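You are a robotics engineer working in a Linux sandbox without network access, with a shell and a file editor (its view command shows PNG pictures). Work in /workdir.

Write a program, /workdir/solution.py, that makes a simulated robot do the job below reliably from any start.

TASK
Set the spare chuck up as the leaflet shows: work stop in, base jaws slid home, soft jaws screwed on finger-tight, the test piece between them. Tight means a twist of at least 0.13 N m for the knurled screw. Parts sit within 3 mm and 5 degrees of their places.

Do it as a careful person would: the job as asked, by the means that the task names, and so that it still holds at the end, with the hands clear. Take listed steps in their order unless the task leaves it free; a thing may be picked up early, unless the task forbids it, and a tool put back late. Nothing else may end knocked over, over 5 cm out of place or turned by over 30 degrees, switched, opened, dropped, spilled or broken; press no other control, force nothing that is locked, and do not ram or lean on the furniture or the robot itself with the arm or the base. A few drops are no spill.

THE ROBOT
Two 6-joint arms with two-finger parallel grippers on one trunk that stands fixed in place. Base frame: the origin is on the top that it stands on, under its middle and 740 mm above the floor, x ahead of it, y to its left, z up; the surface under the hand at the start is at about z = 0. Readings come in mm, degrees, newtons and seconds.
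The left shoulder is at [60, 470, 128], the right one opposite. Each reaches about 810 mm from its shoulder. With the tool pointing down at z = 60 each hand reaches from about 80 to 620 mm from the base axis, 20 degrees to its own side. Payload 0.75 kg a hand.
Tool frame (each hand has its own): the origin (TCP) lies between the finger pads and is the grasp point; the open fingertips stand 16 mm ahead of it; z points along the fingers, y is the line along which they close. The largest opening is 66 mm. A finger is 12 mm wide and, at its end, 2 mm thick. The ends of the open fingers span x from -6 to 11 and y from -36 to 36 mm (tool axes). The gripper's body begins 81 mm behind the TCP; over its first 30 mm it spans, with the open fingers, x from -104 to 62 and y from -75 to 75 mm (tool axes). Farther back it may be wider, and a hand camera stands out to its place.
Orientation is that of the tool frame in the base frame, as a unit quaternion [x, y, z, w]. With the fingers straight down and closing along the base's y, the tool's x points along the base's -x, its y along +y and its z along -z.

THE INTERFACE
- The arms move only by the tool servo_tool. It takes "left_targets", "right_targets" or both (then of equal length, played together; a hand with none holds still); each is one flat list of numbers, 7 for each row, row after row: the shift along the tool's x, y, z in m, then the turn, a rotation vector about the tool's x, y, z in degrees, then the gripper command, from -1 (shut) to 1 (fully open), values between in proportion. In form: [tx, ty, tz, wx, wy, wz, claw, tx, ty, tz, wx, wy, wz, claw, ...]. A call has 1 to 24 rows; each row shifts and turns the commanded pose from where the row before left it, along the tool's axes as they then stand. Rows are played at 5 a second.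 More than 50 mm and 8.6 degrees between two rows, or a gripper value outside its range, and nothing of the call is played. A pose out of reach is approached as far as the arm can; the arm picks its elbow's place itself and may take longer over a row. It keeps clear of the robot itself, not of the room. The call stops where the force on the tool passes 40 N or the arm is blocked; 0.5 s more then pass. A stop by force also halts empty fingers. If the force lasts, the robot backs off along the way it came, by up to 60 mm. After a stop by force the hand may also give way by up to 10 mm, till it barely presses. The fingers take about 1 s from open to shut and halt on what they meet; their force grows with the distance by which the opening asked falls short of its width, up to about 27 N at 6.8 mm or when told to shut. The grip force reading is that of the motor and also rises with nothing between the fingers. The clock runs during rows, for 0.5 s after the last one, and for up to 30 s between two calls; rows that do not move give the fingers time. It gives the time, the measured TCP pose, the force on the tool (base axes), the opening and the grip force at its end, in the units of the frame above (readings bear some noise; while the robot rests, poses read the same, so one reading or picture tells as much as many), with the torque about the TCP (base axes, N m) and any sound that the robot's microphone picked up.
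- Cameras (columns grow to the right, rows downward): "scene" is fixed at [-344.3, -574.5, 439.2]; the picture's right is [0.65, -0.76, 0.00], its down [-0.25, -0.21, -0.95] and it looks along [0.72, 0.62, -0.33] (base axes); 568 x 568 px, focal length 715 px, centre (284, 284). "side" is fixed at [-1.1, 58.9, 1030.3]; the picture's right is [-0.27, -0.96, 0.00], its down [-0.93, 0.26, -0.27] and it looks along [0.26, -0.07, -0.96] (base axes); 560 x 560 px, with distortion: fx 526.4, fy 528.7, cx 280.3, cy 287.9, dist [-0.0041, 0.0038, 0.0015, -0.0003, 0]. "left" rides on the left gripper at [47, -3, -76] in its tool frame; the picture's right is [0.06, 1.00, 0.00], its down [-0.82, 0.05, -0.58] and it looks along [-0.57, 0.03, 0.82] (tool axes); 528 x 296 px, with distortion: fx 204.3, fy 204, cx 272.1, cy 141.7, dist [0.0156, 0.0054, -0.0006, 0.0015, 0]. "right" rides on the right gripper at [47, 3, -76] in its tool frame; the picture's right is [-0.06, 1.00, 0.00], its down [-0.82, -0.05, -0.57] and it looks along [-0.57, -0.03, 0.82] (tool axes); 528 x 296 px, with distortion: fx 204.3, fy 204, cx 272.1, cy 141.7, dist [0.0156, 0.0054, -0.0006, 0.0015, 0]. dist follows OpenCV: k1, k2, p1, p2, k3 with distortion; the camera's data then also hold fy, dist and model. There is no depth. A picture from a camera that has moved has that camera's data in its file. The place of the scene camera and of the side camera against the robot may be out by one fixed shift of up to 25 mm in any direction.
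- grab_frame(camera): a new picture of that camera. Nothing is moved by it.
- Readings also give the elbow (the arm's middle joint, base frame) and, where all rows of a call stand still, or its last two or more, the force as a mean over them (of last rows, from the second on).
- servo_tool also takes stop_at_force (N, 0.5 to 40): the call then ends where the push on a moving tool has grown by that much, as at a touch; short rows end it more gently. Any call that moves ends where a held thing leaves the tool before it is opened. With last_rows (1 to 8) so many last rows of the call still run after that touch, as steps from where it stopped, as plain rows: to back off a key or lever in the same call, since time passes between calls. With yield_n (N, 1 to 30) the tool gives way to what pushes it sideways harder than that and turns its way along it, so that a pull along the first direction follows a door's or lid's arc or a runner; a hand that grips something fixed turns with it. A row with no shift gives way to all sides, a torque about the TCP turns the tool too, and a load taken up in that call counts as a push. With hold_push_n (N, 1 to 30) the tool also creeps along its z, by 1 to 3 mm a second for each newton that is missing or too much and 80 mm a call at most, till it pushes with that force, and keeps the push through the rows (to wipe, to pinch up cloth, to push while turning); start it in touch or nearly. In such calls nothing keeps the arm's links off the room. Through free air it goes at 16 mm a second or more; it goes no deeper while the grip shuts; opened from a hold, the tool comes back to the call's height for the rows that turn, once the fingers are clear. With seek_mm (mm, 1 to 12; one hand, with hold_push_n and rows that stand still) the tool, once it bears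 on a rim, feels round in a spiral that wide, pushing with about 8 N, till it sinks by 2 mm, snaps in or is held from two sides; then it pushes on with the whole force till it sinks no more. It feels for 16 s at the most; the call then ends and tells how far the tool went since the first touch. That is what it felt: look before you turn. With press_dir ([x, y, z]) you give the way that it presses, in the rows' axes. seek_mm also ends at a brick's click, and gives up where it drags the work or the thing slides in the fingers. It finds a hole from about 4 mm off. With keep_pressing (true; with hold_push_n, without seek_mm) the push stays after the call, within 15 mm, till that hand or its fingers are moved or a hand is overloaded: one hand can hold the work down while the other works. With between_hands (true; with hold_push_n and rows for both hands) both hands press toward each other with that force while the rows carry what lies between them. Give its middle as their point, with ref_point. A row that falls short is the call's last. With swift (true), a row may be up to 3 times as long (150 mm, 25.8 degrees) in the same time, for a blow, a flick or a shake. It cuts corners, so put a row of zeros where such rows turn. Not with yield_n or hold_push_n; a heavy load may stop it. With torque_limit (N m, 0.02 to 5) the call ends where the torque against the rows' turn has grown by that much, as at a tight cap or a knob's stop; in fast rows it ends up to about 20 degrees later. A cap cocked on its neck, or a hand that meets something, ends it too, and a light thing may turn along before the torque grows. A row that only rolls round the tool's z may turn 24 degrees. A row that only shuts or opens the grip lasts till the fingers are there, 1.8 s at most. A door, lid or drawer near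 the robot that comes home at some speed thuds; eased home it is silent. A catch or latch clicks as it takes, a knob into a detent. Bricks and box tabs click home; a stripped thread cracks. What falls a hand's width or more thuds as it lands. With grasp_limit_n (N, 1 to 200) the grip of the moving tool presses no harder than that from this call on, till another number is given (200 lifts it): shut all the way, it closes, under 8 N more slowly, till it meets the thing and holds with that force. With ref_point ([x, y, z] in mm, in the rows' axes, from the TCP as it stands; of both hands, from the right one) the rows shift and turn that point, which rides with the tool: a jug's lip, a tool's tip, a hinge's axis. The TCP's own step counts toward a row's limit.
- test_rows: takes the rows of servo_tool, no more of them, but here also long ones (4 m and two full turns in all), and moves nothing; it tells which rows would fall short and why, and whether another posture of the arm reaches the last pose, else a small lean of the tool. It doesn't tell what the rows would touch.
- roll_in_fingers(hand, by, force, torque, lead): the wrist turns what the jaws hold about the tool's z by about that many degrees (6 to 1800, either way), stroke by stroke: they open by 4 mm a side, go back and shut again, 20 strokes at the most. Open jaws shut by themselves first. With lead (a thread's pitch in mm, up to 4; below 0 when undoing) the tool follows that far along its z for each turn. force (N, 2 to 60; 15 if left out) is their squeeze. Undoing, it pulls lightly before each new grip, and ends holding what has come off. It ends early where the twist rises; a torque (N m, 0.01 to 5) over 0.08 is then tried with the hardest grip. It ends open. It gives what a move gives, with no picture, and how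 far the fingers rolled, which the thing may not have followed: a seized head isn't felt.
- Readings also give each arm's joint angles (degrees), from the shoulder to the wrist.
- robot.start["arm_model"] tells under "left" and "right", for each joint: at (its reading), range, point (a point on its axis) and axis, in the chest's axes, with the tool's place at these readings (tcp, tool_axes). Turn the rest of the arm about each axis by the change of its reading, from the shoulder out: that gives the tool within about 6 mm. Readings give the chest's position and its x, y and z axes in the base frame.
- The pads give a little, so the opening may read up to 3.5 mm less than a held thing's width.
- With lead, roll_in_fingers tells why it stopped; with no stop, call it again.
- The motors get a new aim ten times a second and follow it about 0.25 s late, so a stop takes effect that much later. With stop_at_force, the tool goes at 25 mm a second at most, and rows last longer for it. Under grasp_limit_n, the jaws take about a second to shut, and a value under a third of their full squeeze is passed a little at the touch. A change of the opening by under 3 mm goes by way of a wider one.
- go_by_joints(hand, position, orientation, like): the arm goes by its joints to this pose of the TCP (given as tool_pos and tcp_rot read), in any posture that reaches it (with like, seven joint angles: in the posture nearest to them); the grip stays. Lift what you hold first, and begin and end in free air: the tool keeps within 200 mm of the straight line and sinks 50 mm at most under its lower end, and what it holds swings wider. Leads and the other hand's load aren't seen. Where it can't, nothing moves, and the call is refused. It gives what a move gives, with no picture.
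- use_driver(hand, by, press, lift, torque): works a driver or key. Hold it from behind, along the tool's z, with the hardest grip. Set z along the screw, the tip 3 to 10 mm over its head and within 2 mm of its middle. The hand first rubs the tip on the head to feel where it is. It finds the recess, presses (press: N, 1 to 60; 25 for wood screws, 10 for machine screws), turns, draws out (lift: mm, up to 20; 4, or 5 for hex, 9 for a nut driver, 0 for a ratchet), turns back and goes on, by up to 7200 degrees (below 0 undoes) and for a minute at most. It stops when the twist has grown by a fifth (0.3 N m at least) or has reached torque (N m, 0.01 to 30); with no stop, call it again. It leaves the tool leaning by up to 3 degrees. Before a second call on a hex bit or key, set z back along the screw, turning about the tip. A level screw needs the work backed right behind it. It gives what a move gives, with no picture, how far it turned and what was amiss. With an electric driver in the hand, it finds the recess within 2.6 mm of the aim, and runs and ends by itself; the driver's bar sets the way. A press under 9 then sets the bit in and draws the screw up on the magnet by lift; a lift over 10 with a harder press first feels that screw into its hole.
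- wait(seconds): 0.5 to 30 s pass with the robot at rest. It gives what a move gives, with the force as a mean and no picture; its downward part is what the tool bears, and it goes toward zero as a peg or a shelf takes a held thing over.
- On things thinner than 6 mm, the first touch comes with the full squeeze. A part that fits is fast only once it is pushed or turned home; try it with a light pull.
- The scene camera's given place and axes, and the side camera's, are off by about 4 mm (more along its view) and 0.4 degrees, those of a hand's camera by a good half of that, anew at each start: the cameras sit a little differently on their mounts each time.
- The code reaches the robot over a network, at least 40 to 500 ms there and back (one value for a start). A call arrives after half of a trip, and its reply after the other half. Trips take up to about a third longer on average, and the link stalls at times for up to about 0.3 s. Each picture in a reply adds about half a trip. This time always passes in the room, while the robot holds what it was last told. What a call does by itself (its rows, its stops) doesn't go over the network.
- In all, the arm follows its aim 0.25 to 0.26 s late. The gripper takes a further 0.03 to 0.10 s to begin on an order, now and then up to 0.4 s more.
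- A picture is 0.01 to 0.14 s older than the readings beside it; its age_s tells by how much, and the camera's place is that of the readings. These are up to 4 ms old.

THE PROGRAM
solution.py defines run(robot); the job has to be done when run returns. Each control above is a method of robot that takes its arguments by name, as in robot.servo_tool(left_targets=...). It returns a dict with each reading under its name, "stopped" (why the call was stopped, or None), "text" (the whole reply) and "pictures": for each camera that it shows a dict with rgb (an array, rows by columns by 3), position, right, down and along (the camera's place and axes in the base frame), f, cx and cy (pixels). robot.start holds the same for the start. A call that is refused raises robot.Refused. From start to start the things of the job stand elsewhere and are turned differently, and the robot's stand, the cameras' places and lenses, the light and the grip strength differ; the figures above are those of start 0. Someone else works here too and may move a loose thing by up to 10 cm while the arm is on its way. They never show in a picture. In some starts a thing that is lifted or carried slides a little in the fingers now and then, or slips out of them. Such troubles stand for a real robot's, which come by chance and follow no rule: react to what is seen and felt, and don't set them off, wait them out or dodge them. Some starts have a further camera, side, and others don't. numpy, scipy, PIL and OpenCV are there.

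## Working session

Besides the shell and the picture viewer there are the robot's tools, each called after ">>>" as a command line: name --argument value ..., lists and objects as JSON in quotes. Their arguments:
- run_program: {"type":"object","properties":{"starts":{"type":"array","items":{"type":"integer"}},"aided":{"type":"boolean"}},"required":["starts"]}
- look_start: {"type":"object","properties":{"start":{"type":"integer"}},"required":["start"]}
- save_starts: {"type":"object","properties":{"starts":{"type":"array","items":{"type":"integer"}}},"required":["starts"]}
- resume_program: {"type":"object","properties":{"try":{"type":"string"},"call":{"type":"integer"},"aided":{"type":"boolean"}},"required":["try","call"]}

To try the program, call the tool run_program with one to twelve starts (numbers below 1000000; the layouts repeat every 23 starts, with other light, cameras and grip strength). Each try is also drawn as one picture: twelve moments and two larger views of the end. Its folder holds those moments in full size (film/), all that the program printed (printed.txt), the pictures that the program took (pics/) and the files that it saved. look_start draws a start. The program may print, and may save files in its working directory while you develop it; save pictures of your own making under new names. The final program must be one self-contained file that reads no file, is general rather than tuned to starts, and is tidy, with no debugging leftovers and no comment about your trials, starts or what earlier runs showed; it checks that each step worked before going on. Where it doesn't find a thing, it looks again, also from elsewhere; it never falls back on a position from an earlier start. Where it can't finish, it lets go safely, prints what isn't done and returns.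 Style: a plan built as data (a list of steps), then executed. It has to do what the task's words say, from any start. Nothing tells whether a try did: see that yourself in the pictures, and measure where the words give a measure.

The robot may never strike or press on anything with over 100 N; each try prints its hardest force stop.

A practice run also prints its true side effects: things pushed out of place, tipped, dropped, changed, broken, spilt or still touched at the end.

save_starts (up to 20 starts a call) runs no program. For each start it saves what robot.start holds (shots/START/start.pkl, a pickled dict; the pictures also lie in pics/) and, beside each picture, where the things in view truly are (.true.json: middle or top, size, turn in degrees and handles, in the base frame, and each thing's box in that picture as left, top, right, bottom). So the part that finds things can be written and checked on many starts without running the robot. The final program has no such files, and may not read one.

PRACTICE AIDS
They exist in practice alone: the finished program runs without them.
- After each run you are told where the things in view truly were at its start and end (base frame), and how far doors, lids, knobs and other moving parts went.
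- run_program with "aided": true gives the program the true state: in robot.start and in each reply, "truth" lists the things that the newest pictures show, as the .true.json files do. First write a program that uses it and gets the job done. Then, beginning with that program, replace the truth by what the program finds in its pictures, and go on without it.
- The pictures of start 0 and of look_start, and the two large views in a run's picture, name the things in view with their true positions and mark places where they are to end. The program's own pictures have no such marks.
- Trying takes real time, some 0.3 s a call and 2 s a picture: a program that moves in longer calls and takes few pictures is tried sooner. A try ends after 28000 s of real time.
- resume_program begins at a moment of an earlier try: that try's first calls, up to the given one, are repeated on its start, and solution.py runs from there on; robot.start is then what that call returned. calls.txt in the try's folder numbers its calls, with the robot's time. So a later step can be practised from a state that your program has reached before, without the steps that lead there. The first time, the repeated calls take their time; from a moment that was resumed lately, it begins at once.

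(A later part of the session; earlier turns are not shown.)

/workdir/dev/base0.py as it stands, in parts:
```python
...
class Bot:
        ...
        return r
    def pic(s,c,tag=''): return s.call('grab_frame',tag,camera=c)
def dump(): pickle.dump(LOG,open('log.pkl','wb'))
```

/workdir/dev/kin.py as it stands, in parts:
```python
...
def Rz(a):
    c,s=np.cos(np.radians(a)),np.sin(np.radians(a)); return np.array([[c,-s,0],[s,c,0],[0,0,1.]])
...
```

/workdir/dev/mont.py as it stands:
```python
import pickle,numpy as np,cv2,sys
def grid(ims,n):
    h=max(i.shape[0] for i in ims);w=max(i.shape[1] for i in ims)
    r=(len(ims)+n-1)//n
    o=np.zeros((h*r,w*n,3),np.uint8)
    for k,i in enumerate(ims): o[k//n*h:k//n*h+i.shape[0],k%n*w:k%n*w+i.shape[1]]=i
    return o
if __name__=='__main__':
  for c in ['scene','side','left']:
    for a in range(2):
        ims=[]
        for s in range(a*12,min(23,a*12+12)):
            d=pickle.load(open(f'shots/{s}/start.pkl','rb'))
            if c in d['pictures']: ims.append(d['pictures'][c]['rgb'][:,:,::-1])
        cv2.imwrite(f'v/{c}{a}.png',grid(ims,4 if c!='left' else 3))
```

```bash
cd /workdir; cat > dev/show.py <<'E'
import sys,cv2,numpy as np,glob,pickle
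sys.path.insert(0,'/workdir/dev')
from mont import grid
# usage: show.py run scale cols n1 n2[:x0,y0,x1,y1] ...   (n = index among the log's pictures)
def pics(d):
    L=pickle.load(open(glob.glob(f'/workdir/runs/{d}*')[0]+'/log.pkl','rb'))
    return [(l[1],c,p,l[4]) for l in L if l[0]=='grab_frame' for c,p in l[3]['pictures'].items()]
if __name__=='__main__':
  d,sc,n=sys.argv[1],float(sys.argv[2]),int(sys.argv[3])
  P=pics(d);ims=[]
  for a in sys.argv[4:]:
    crop=None
    if ':' in a: a,c=a.split(':'); crop=[int(x) for x in c.split(',')]
    if int(a)>=len(P): continue
    im=P[int(a)][2]['rgb'][:,:,::-1]
    if crop: im=im[crop[1]:crop[3],crop[0]:crop[2]]
    im=cv2.resize(im,None,fx=abs(sc),fy=abs(sc),interpolation=cv2.INTER_CUBIC if abs(sc)>=1 else cv2.INTER_AREA)
    if sc<0: im=(255*(im/255)**.55).astype(np.uint8)
    cv2.putText(im,a,(4,16),0,.5,(0,0,255),1)
    ims.append(im)
  cv2.imwrite('/workdir/v/a.png',grid(ims,n))
E
python3 dev/show.py 005 0.75 5 $(seq 0 39)
```

```text
(no output)
```

View /workdir/v/a.png

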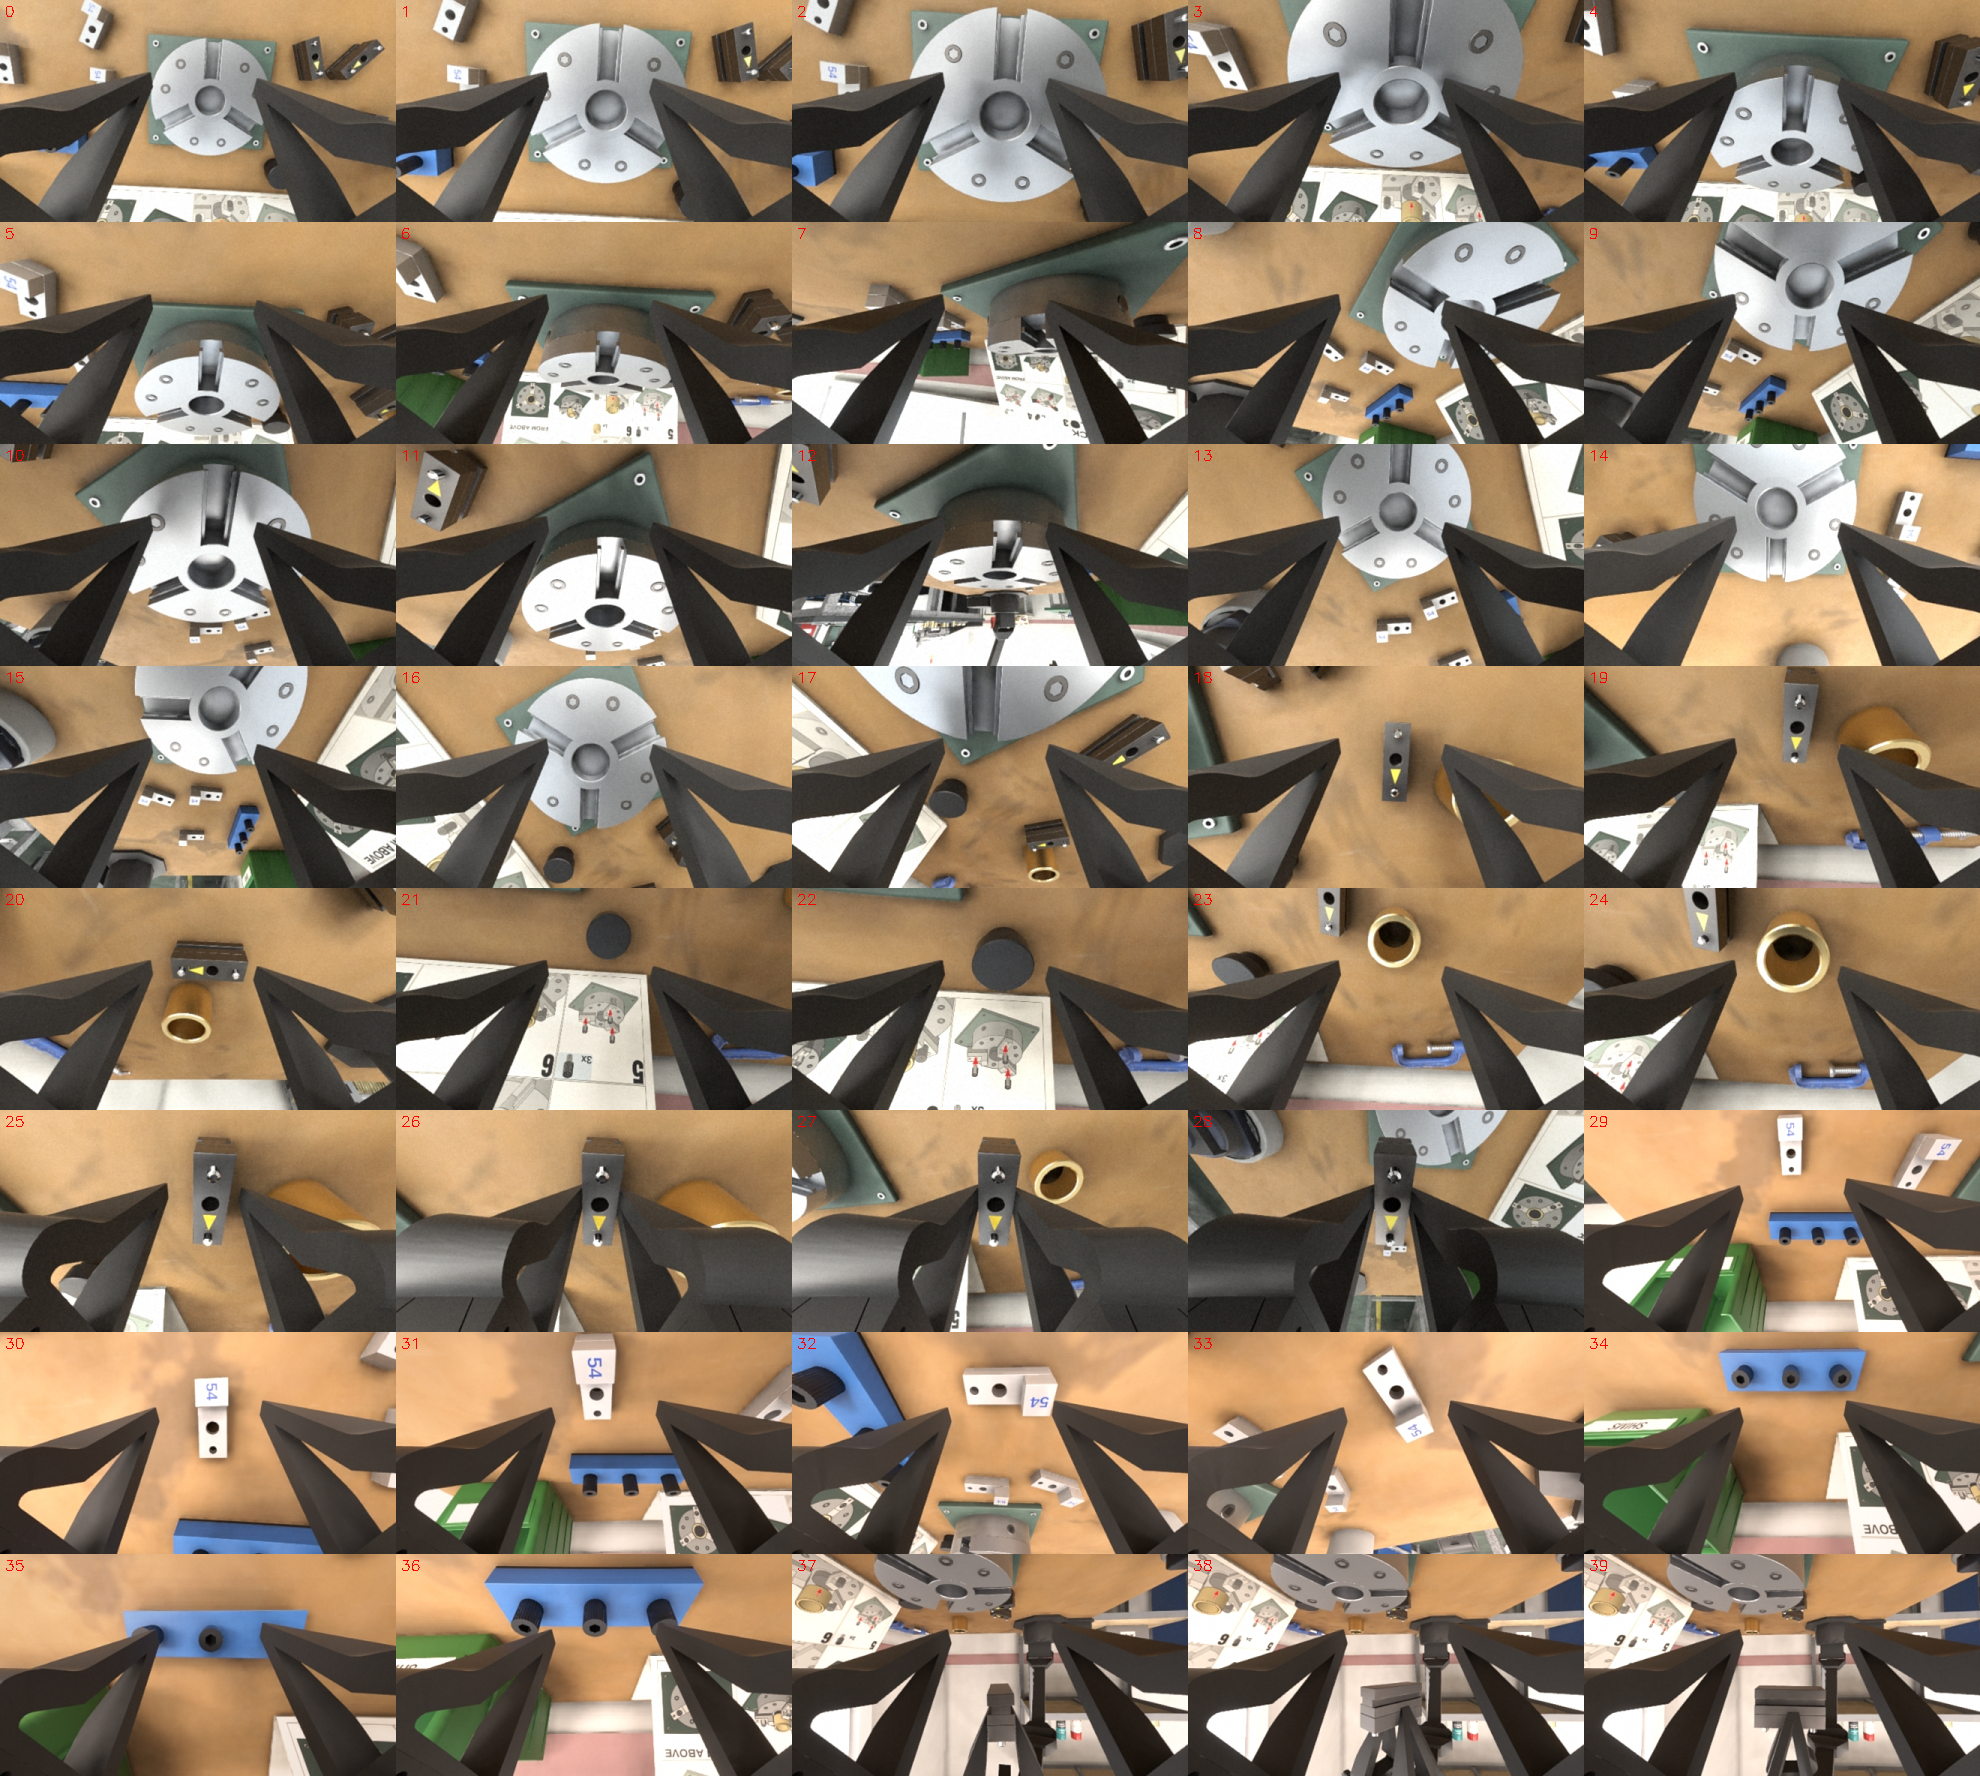

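```bash
cd /workdir; python3 dev/show.py 005 -5 4 6:240,90,335,220 12:240,70,335,200 10:245,10,340,140 2:245,0,340,130 37:230,150,325,280 38:215,150,320,280 39:220,150,325,280 5:235,130,330,260 
```

```text
(no output)
```

View /workdir/v/a.png

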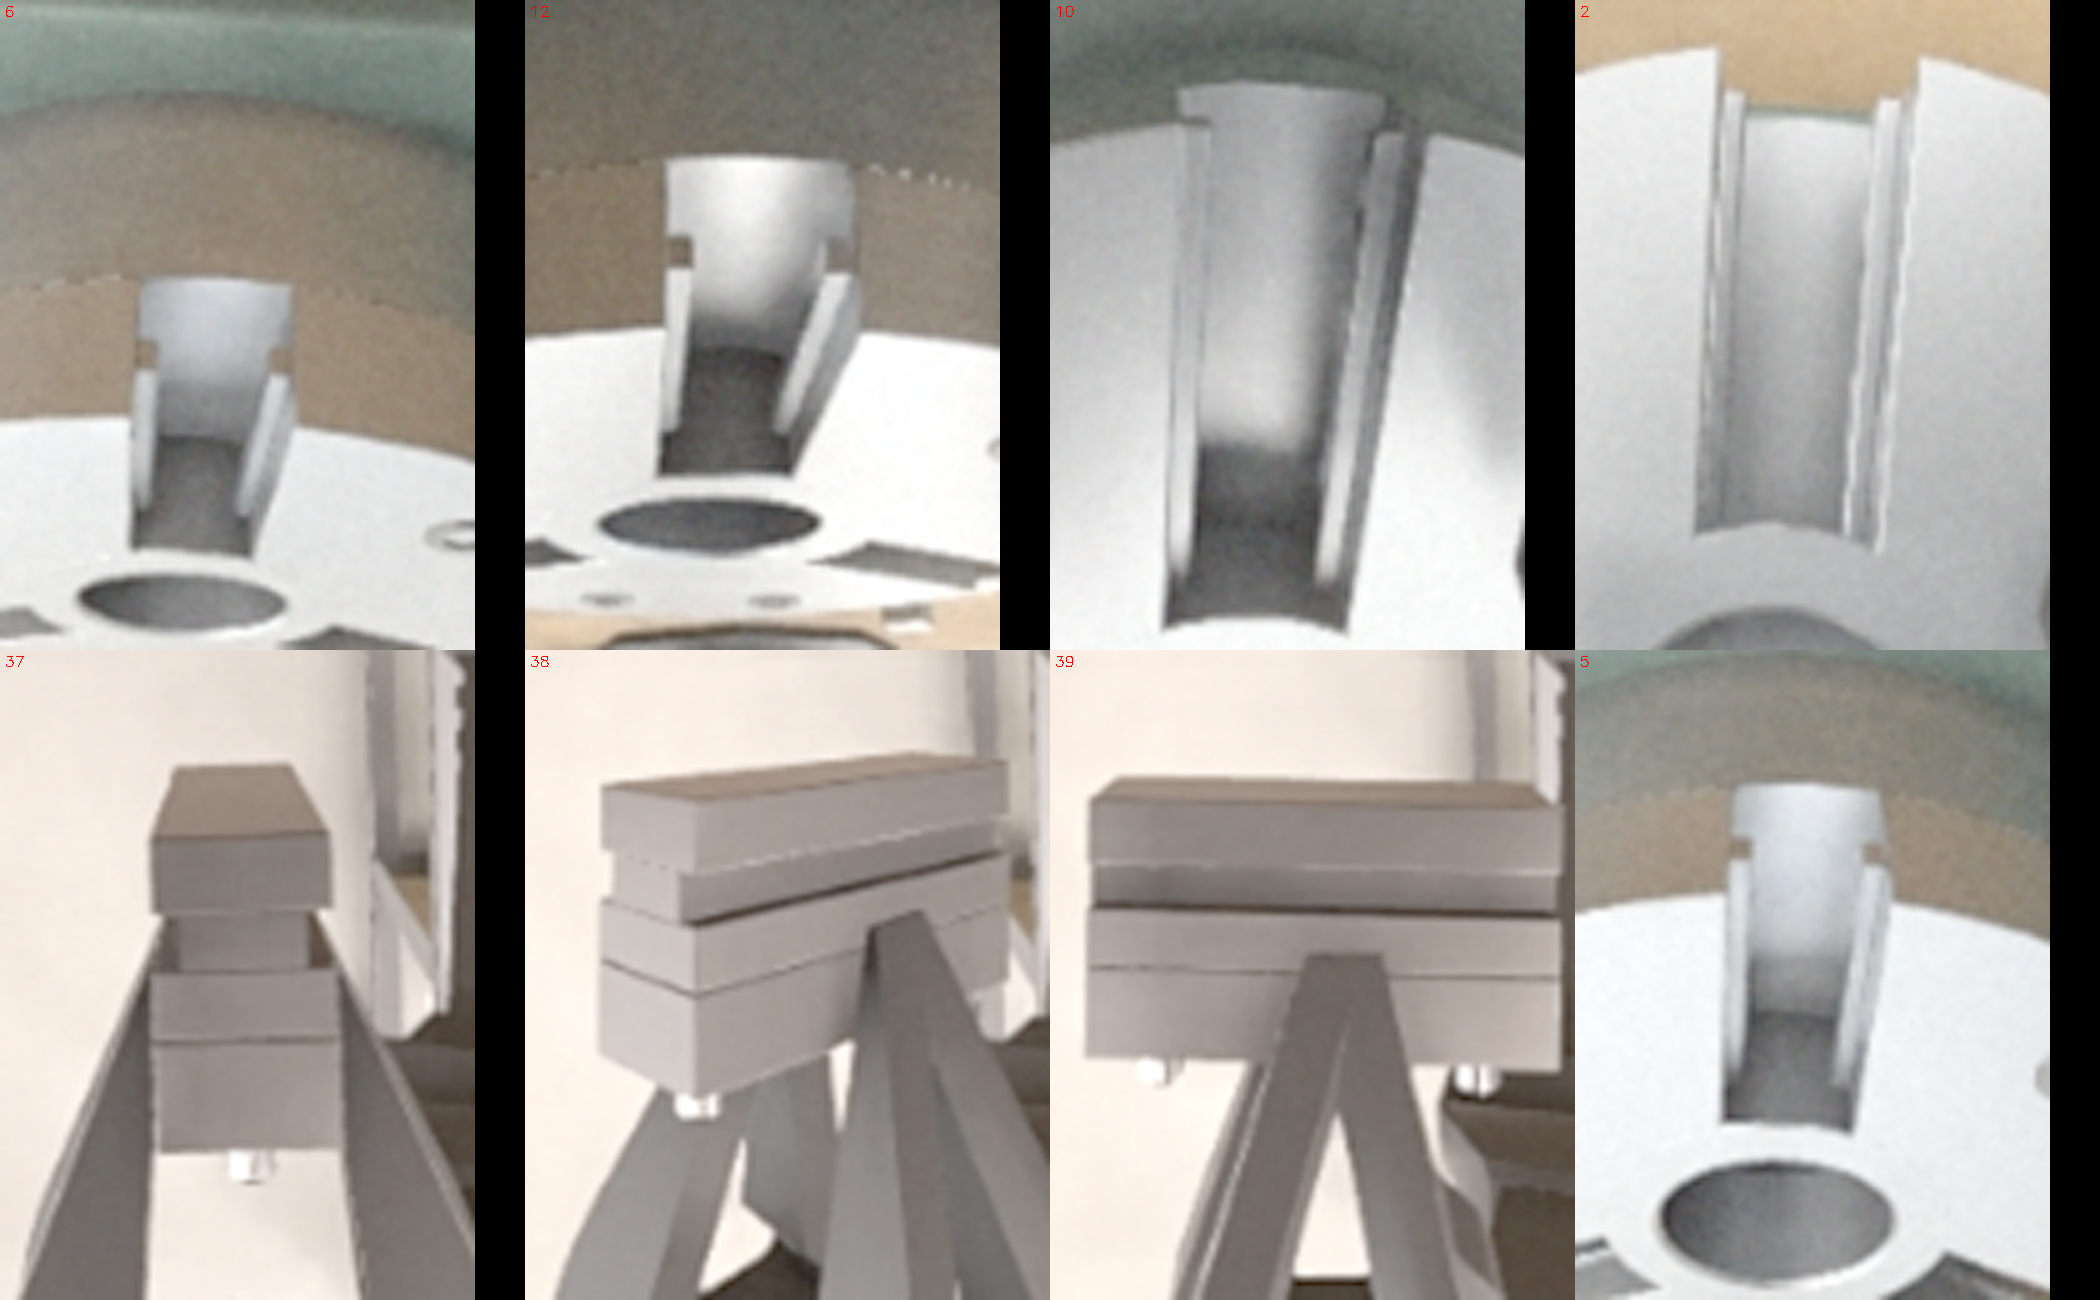

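```bash
cd /workdir
python3 - <<'E'
import sys;sys.path.insert(0,'dev')
from kin import *
from show import pics
from mont import grid
import cv2
P=pics('005')
def rect(p,c,z,half,res,yaw=0):
    g=np.arange(-half,half,res); X,Y=np.meshgrid(g,-g)
    W=np.stack([X,Y,0*X],-1)@Rz(yaw).T+[c[0],c[1],z]
    C=(W-p['position'])@np.array([p['right'],p['down'],p['along']]).T
    x,y=C[...,0]/C[...,2],C[...,1]/C[...,2];r=x*x+y*y;k=1+.0156*r+.0054*r*r
    im=cv2.remap(p['rgb'][:,:,::-1].copy(),(x*k*p['f']+p['cx']).astype('f4'),(y*k*p['f']+p['cy']).astype('f4'),cv2.INTER_CUBIC)
    return (255*(im/255)**.7).astype(np.uint8)
cv2.imwrite('v/a.png',grid([rect(P[1][2],(272,48),54,125,.4),rect(P[18][2],(330,320),35,50,.16,170),rect(P[30][2],(252,-280),14,50,.16),rect(P[35][2],(374,-245),46,50,.16),rect(P[24][2],(361,384),48,50,.16),rect(P[32][2],(252,-280),14,50,.16)],3))
E
```

```text
(no output)
```

View /workdir/v/a.png

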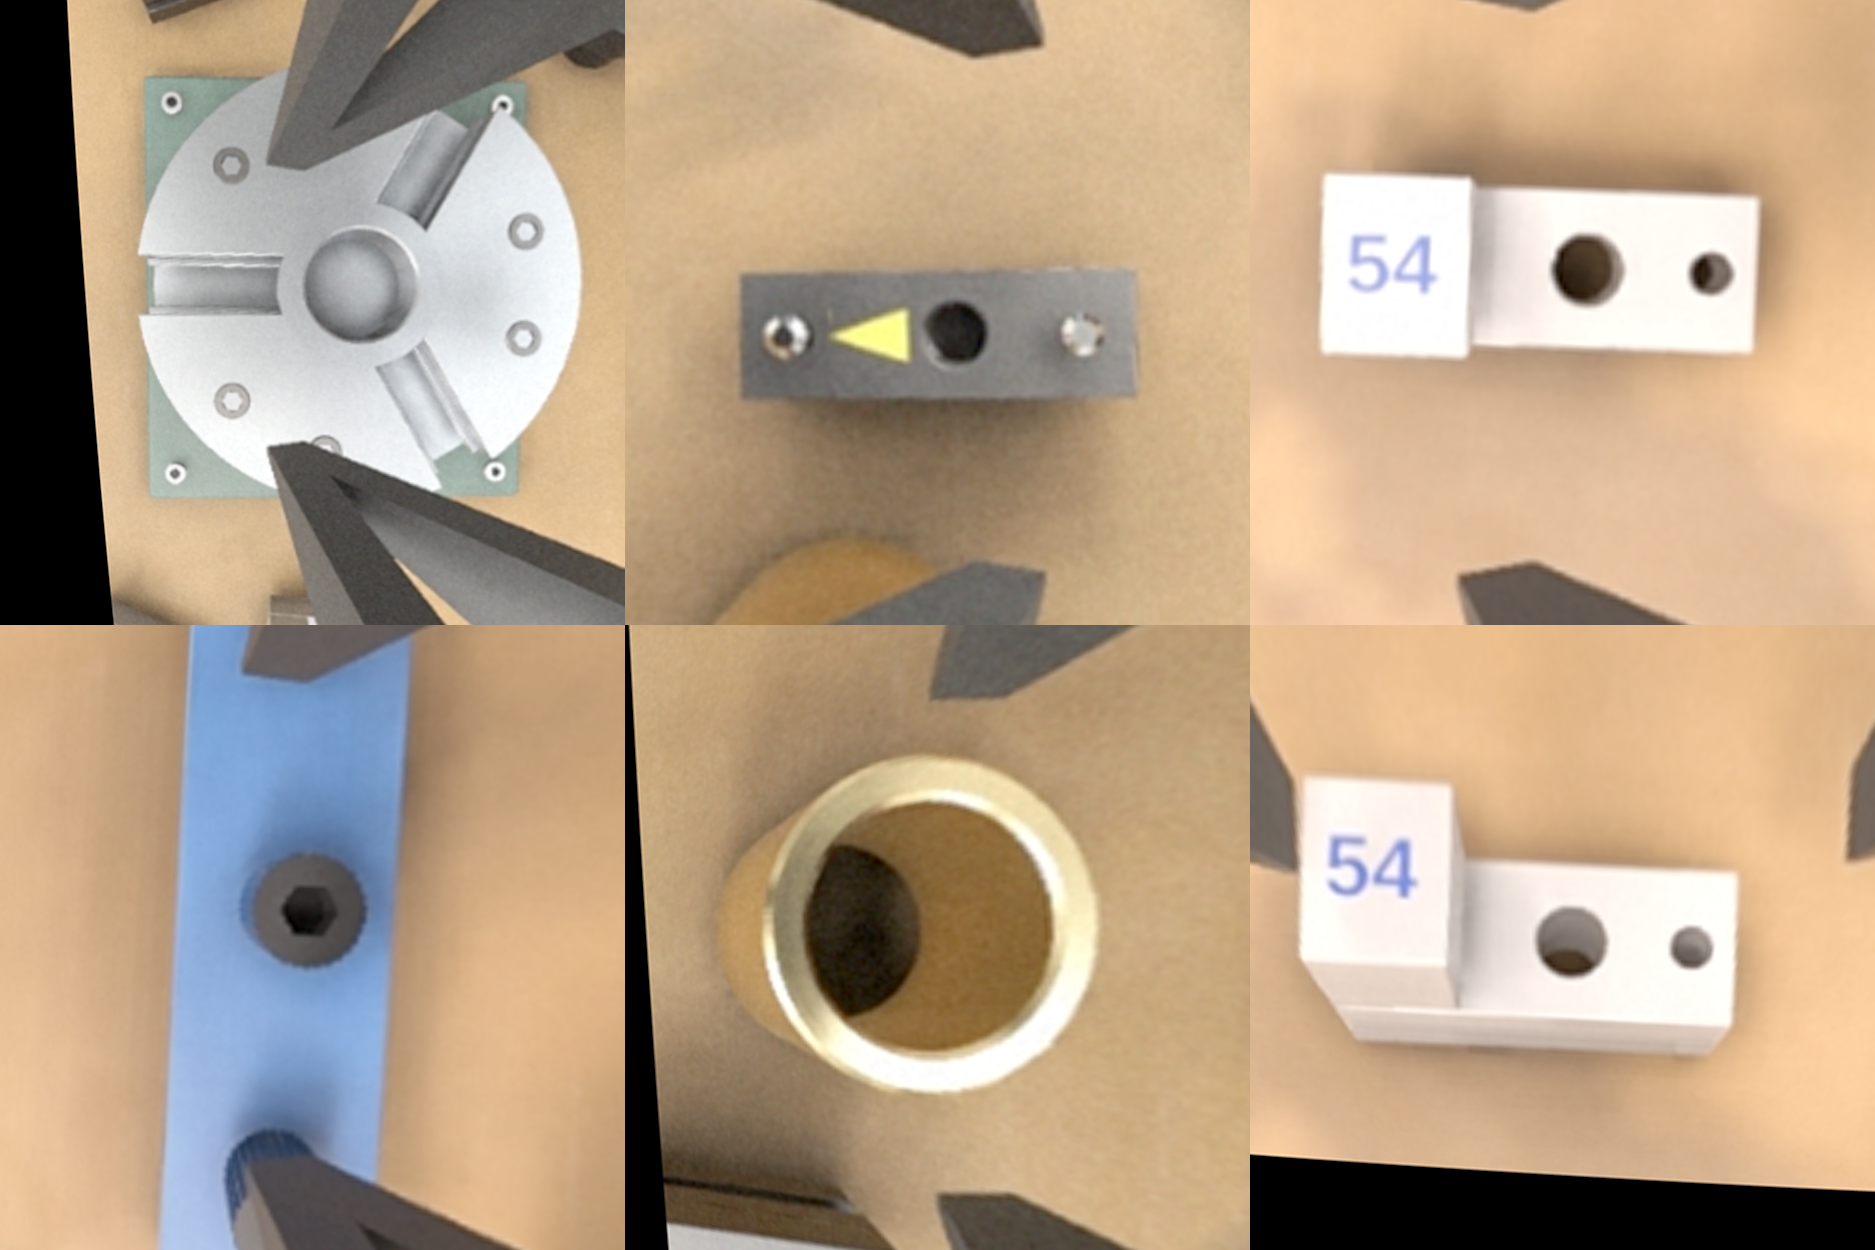

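```bash
cd /workdir; python3 - <<'E'
import sys;sys.path.insert(0,'dev')
from show import pics
from mont import grid
import cv2,numpy as np
P=pics('005');ims=[]
for i in [18,25,26,30]:
    print(i,P[i][3]['left_opening'],P[i][3]['left_finger_force'])
    im=cv2.resize(P[i][2]['rgb'][:,:,::-1],None,fx=2,fy=2,interpolation=cv2.INTER_CUBIC)
    ims.append((255*(im/255)**.5).astype(np.uint8))
cv2.imwrite('v/a.png',grid(ims,2))
from kin import *
import pickle
np.set_printoptions(precision=5,suppress=True)
for h in ['left','right']:
  A=[];B=[]
  for s in range(23):
    d=pickle.load(open(f'shots/{s}/start.pkl','rb'));p=d['pictures'][h]
    R=Rot.from_quat(d[h+'_tcp_rot']).as_matrix()
    A.append(R.T@(p['position']-d[h+'_tool_pos']));B.append(R.T@np.array([p['right'],p['down'],p['along']]).T)
    if h=='left' and s<4: print(p['f'],p['fy'],p['cx'],p['cy'],p['dist'])
  print(np.mean(A,0),np.std(A,0),Rot.from_matrix(B).mean().as_rotvec(degrees=True),np.std(B,0).max())
E
```

```text
18 65.9 0.0
25 46.1 0.0
26 19.8 26.9
30 19.8 27.4
204.3 204.0 272.1 141.7 [ 0.0156  0.0054 -0.0006  0.0015  0.    ]
204.3 204.0 272.1 141.7 [ 0.0156  0.0054 -0.0006  0.0015  0.    ]
204.3 204.0 272.1 141.7 [ 0.0156  0.0054 -0.0006  0.0015  0.    ]
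204.3 204.0 272.1 141.7 [ 0.0156  0.0054 -0.0006  0.0015  0.    ]
[ 47.04117  -2.8487  -75.6907 ] [0.44202 0.51723 0.14743] [-28.0708  -26.44232  83.62904] 0.0009914059881976519
[ 47.02308   2.94215 -75.8932 ] [0.40676 0.35902 0.18317] [-26.85363 -28.51798  90.22872] 0.0010853749946842732
```

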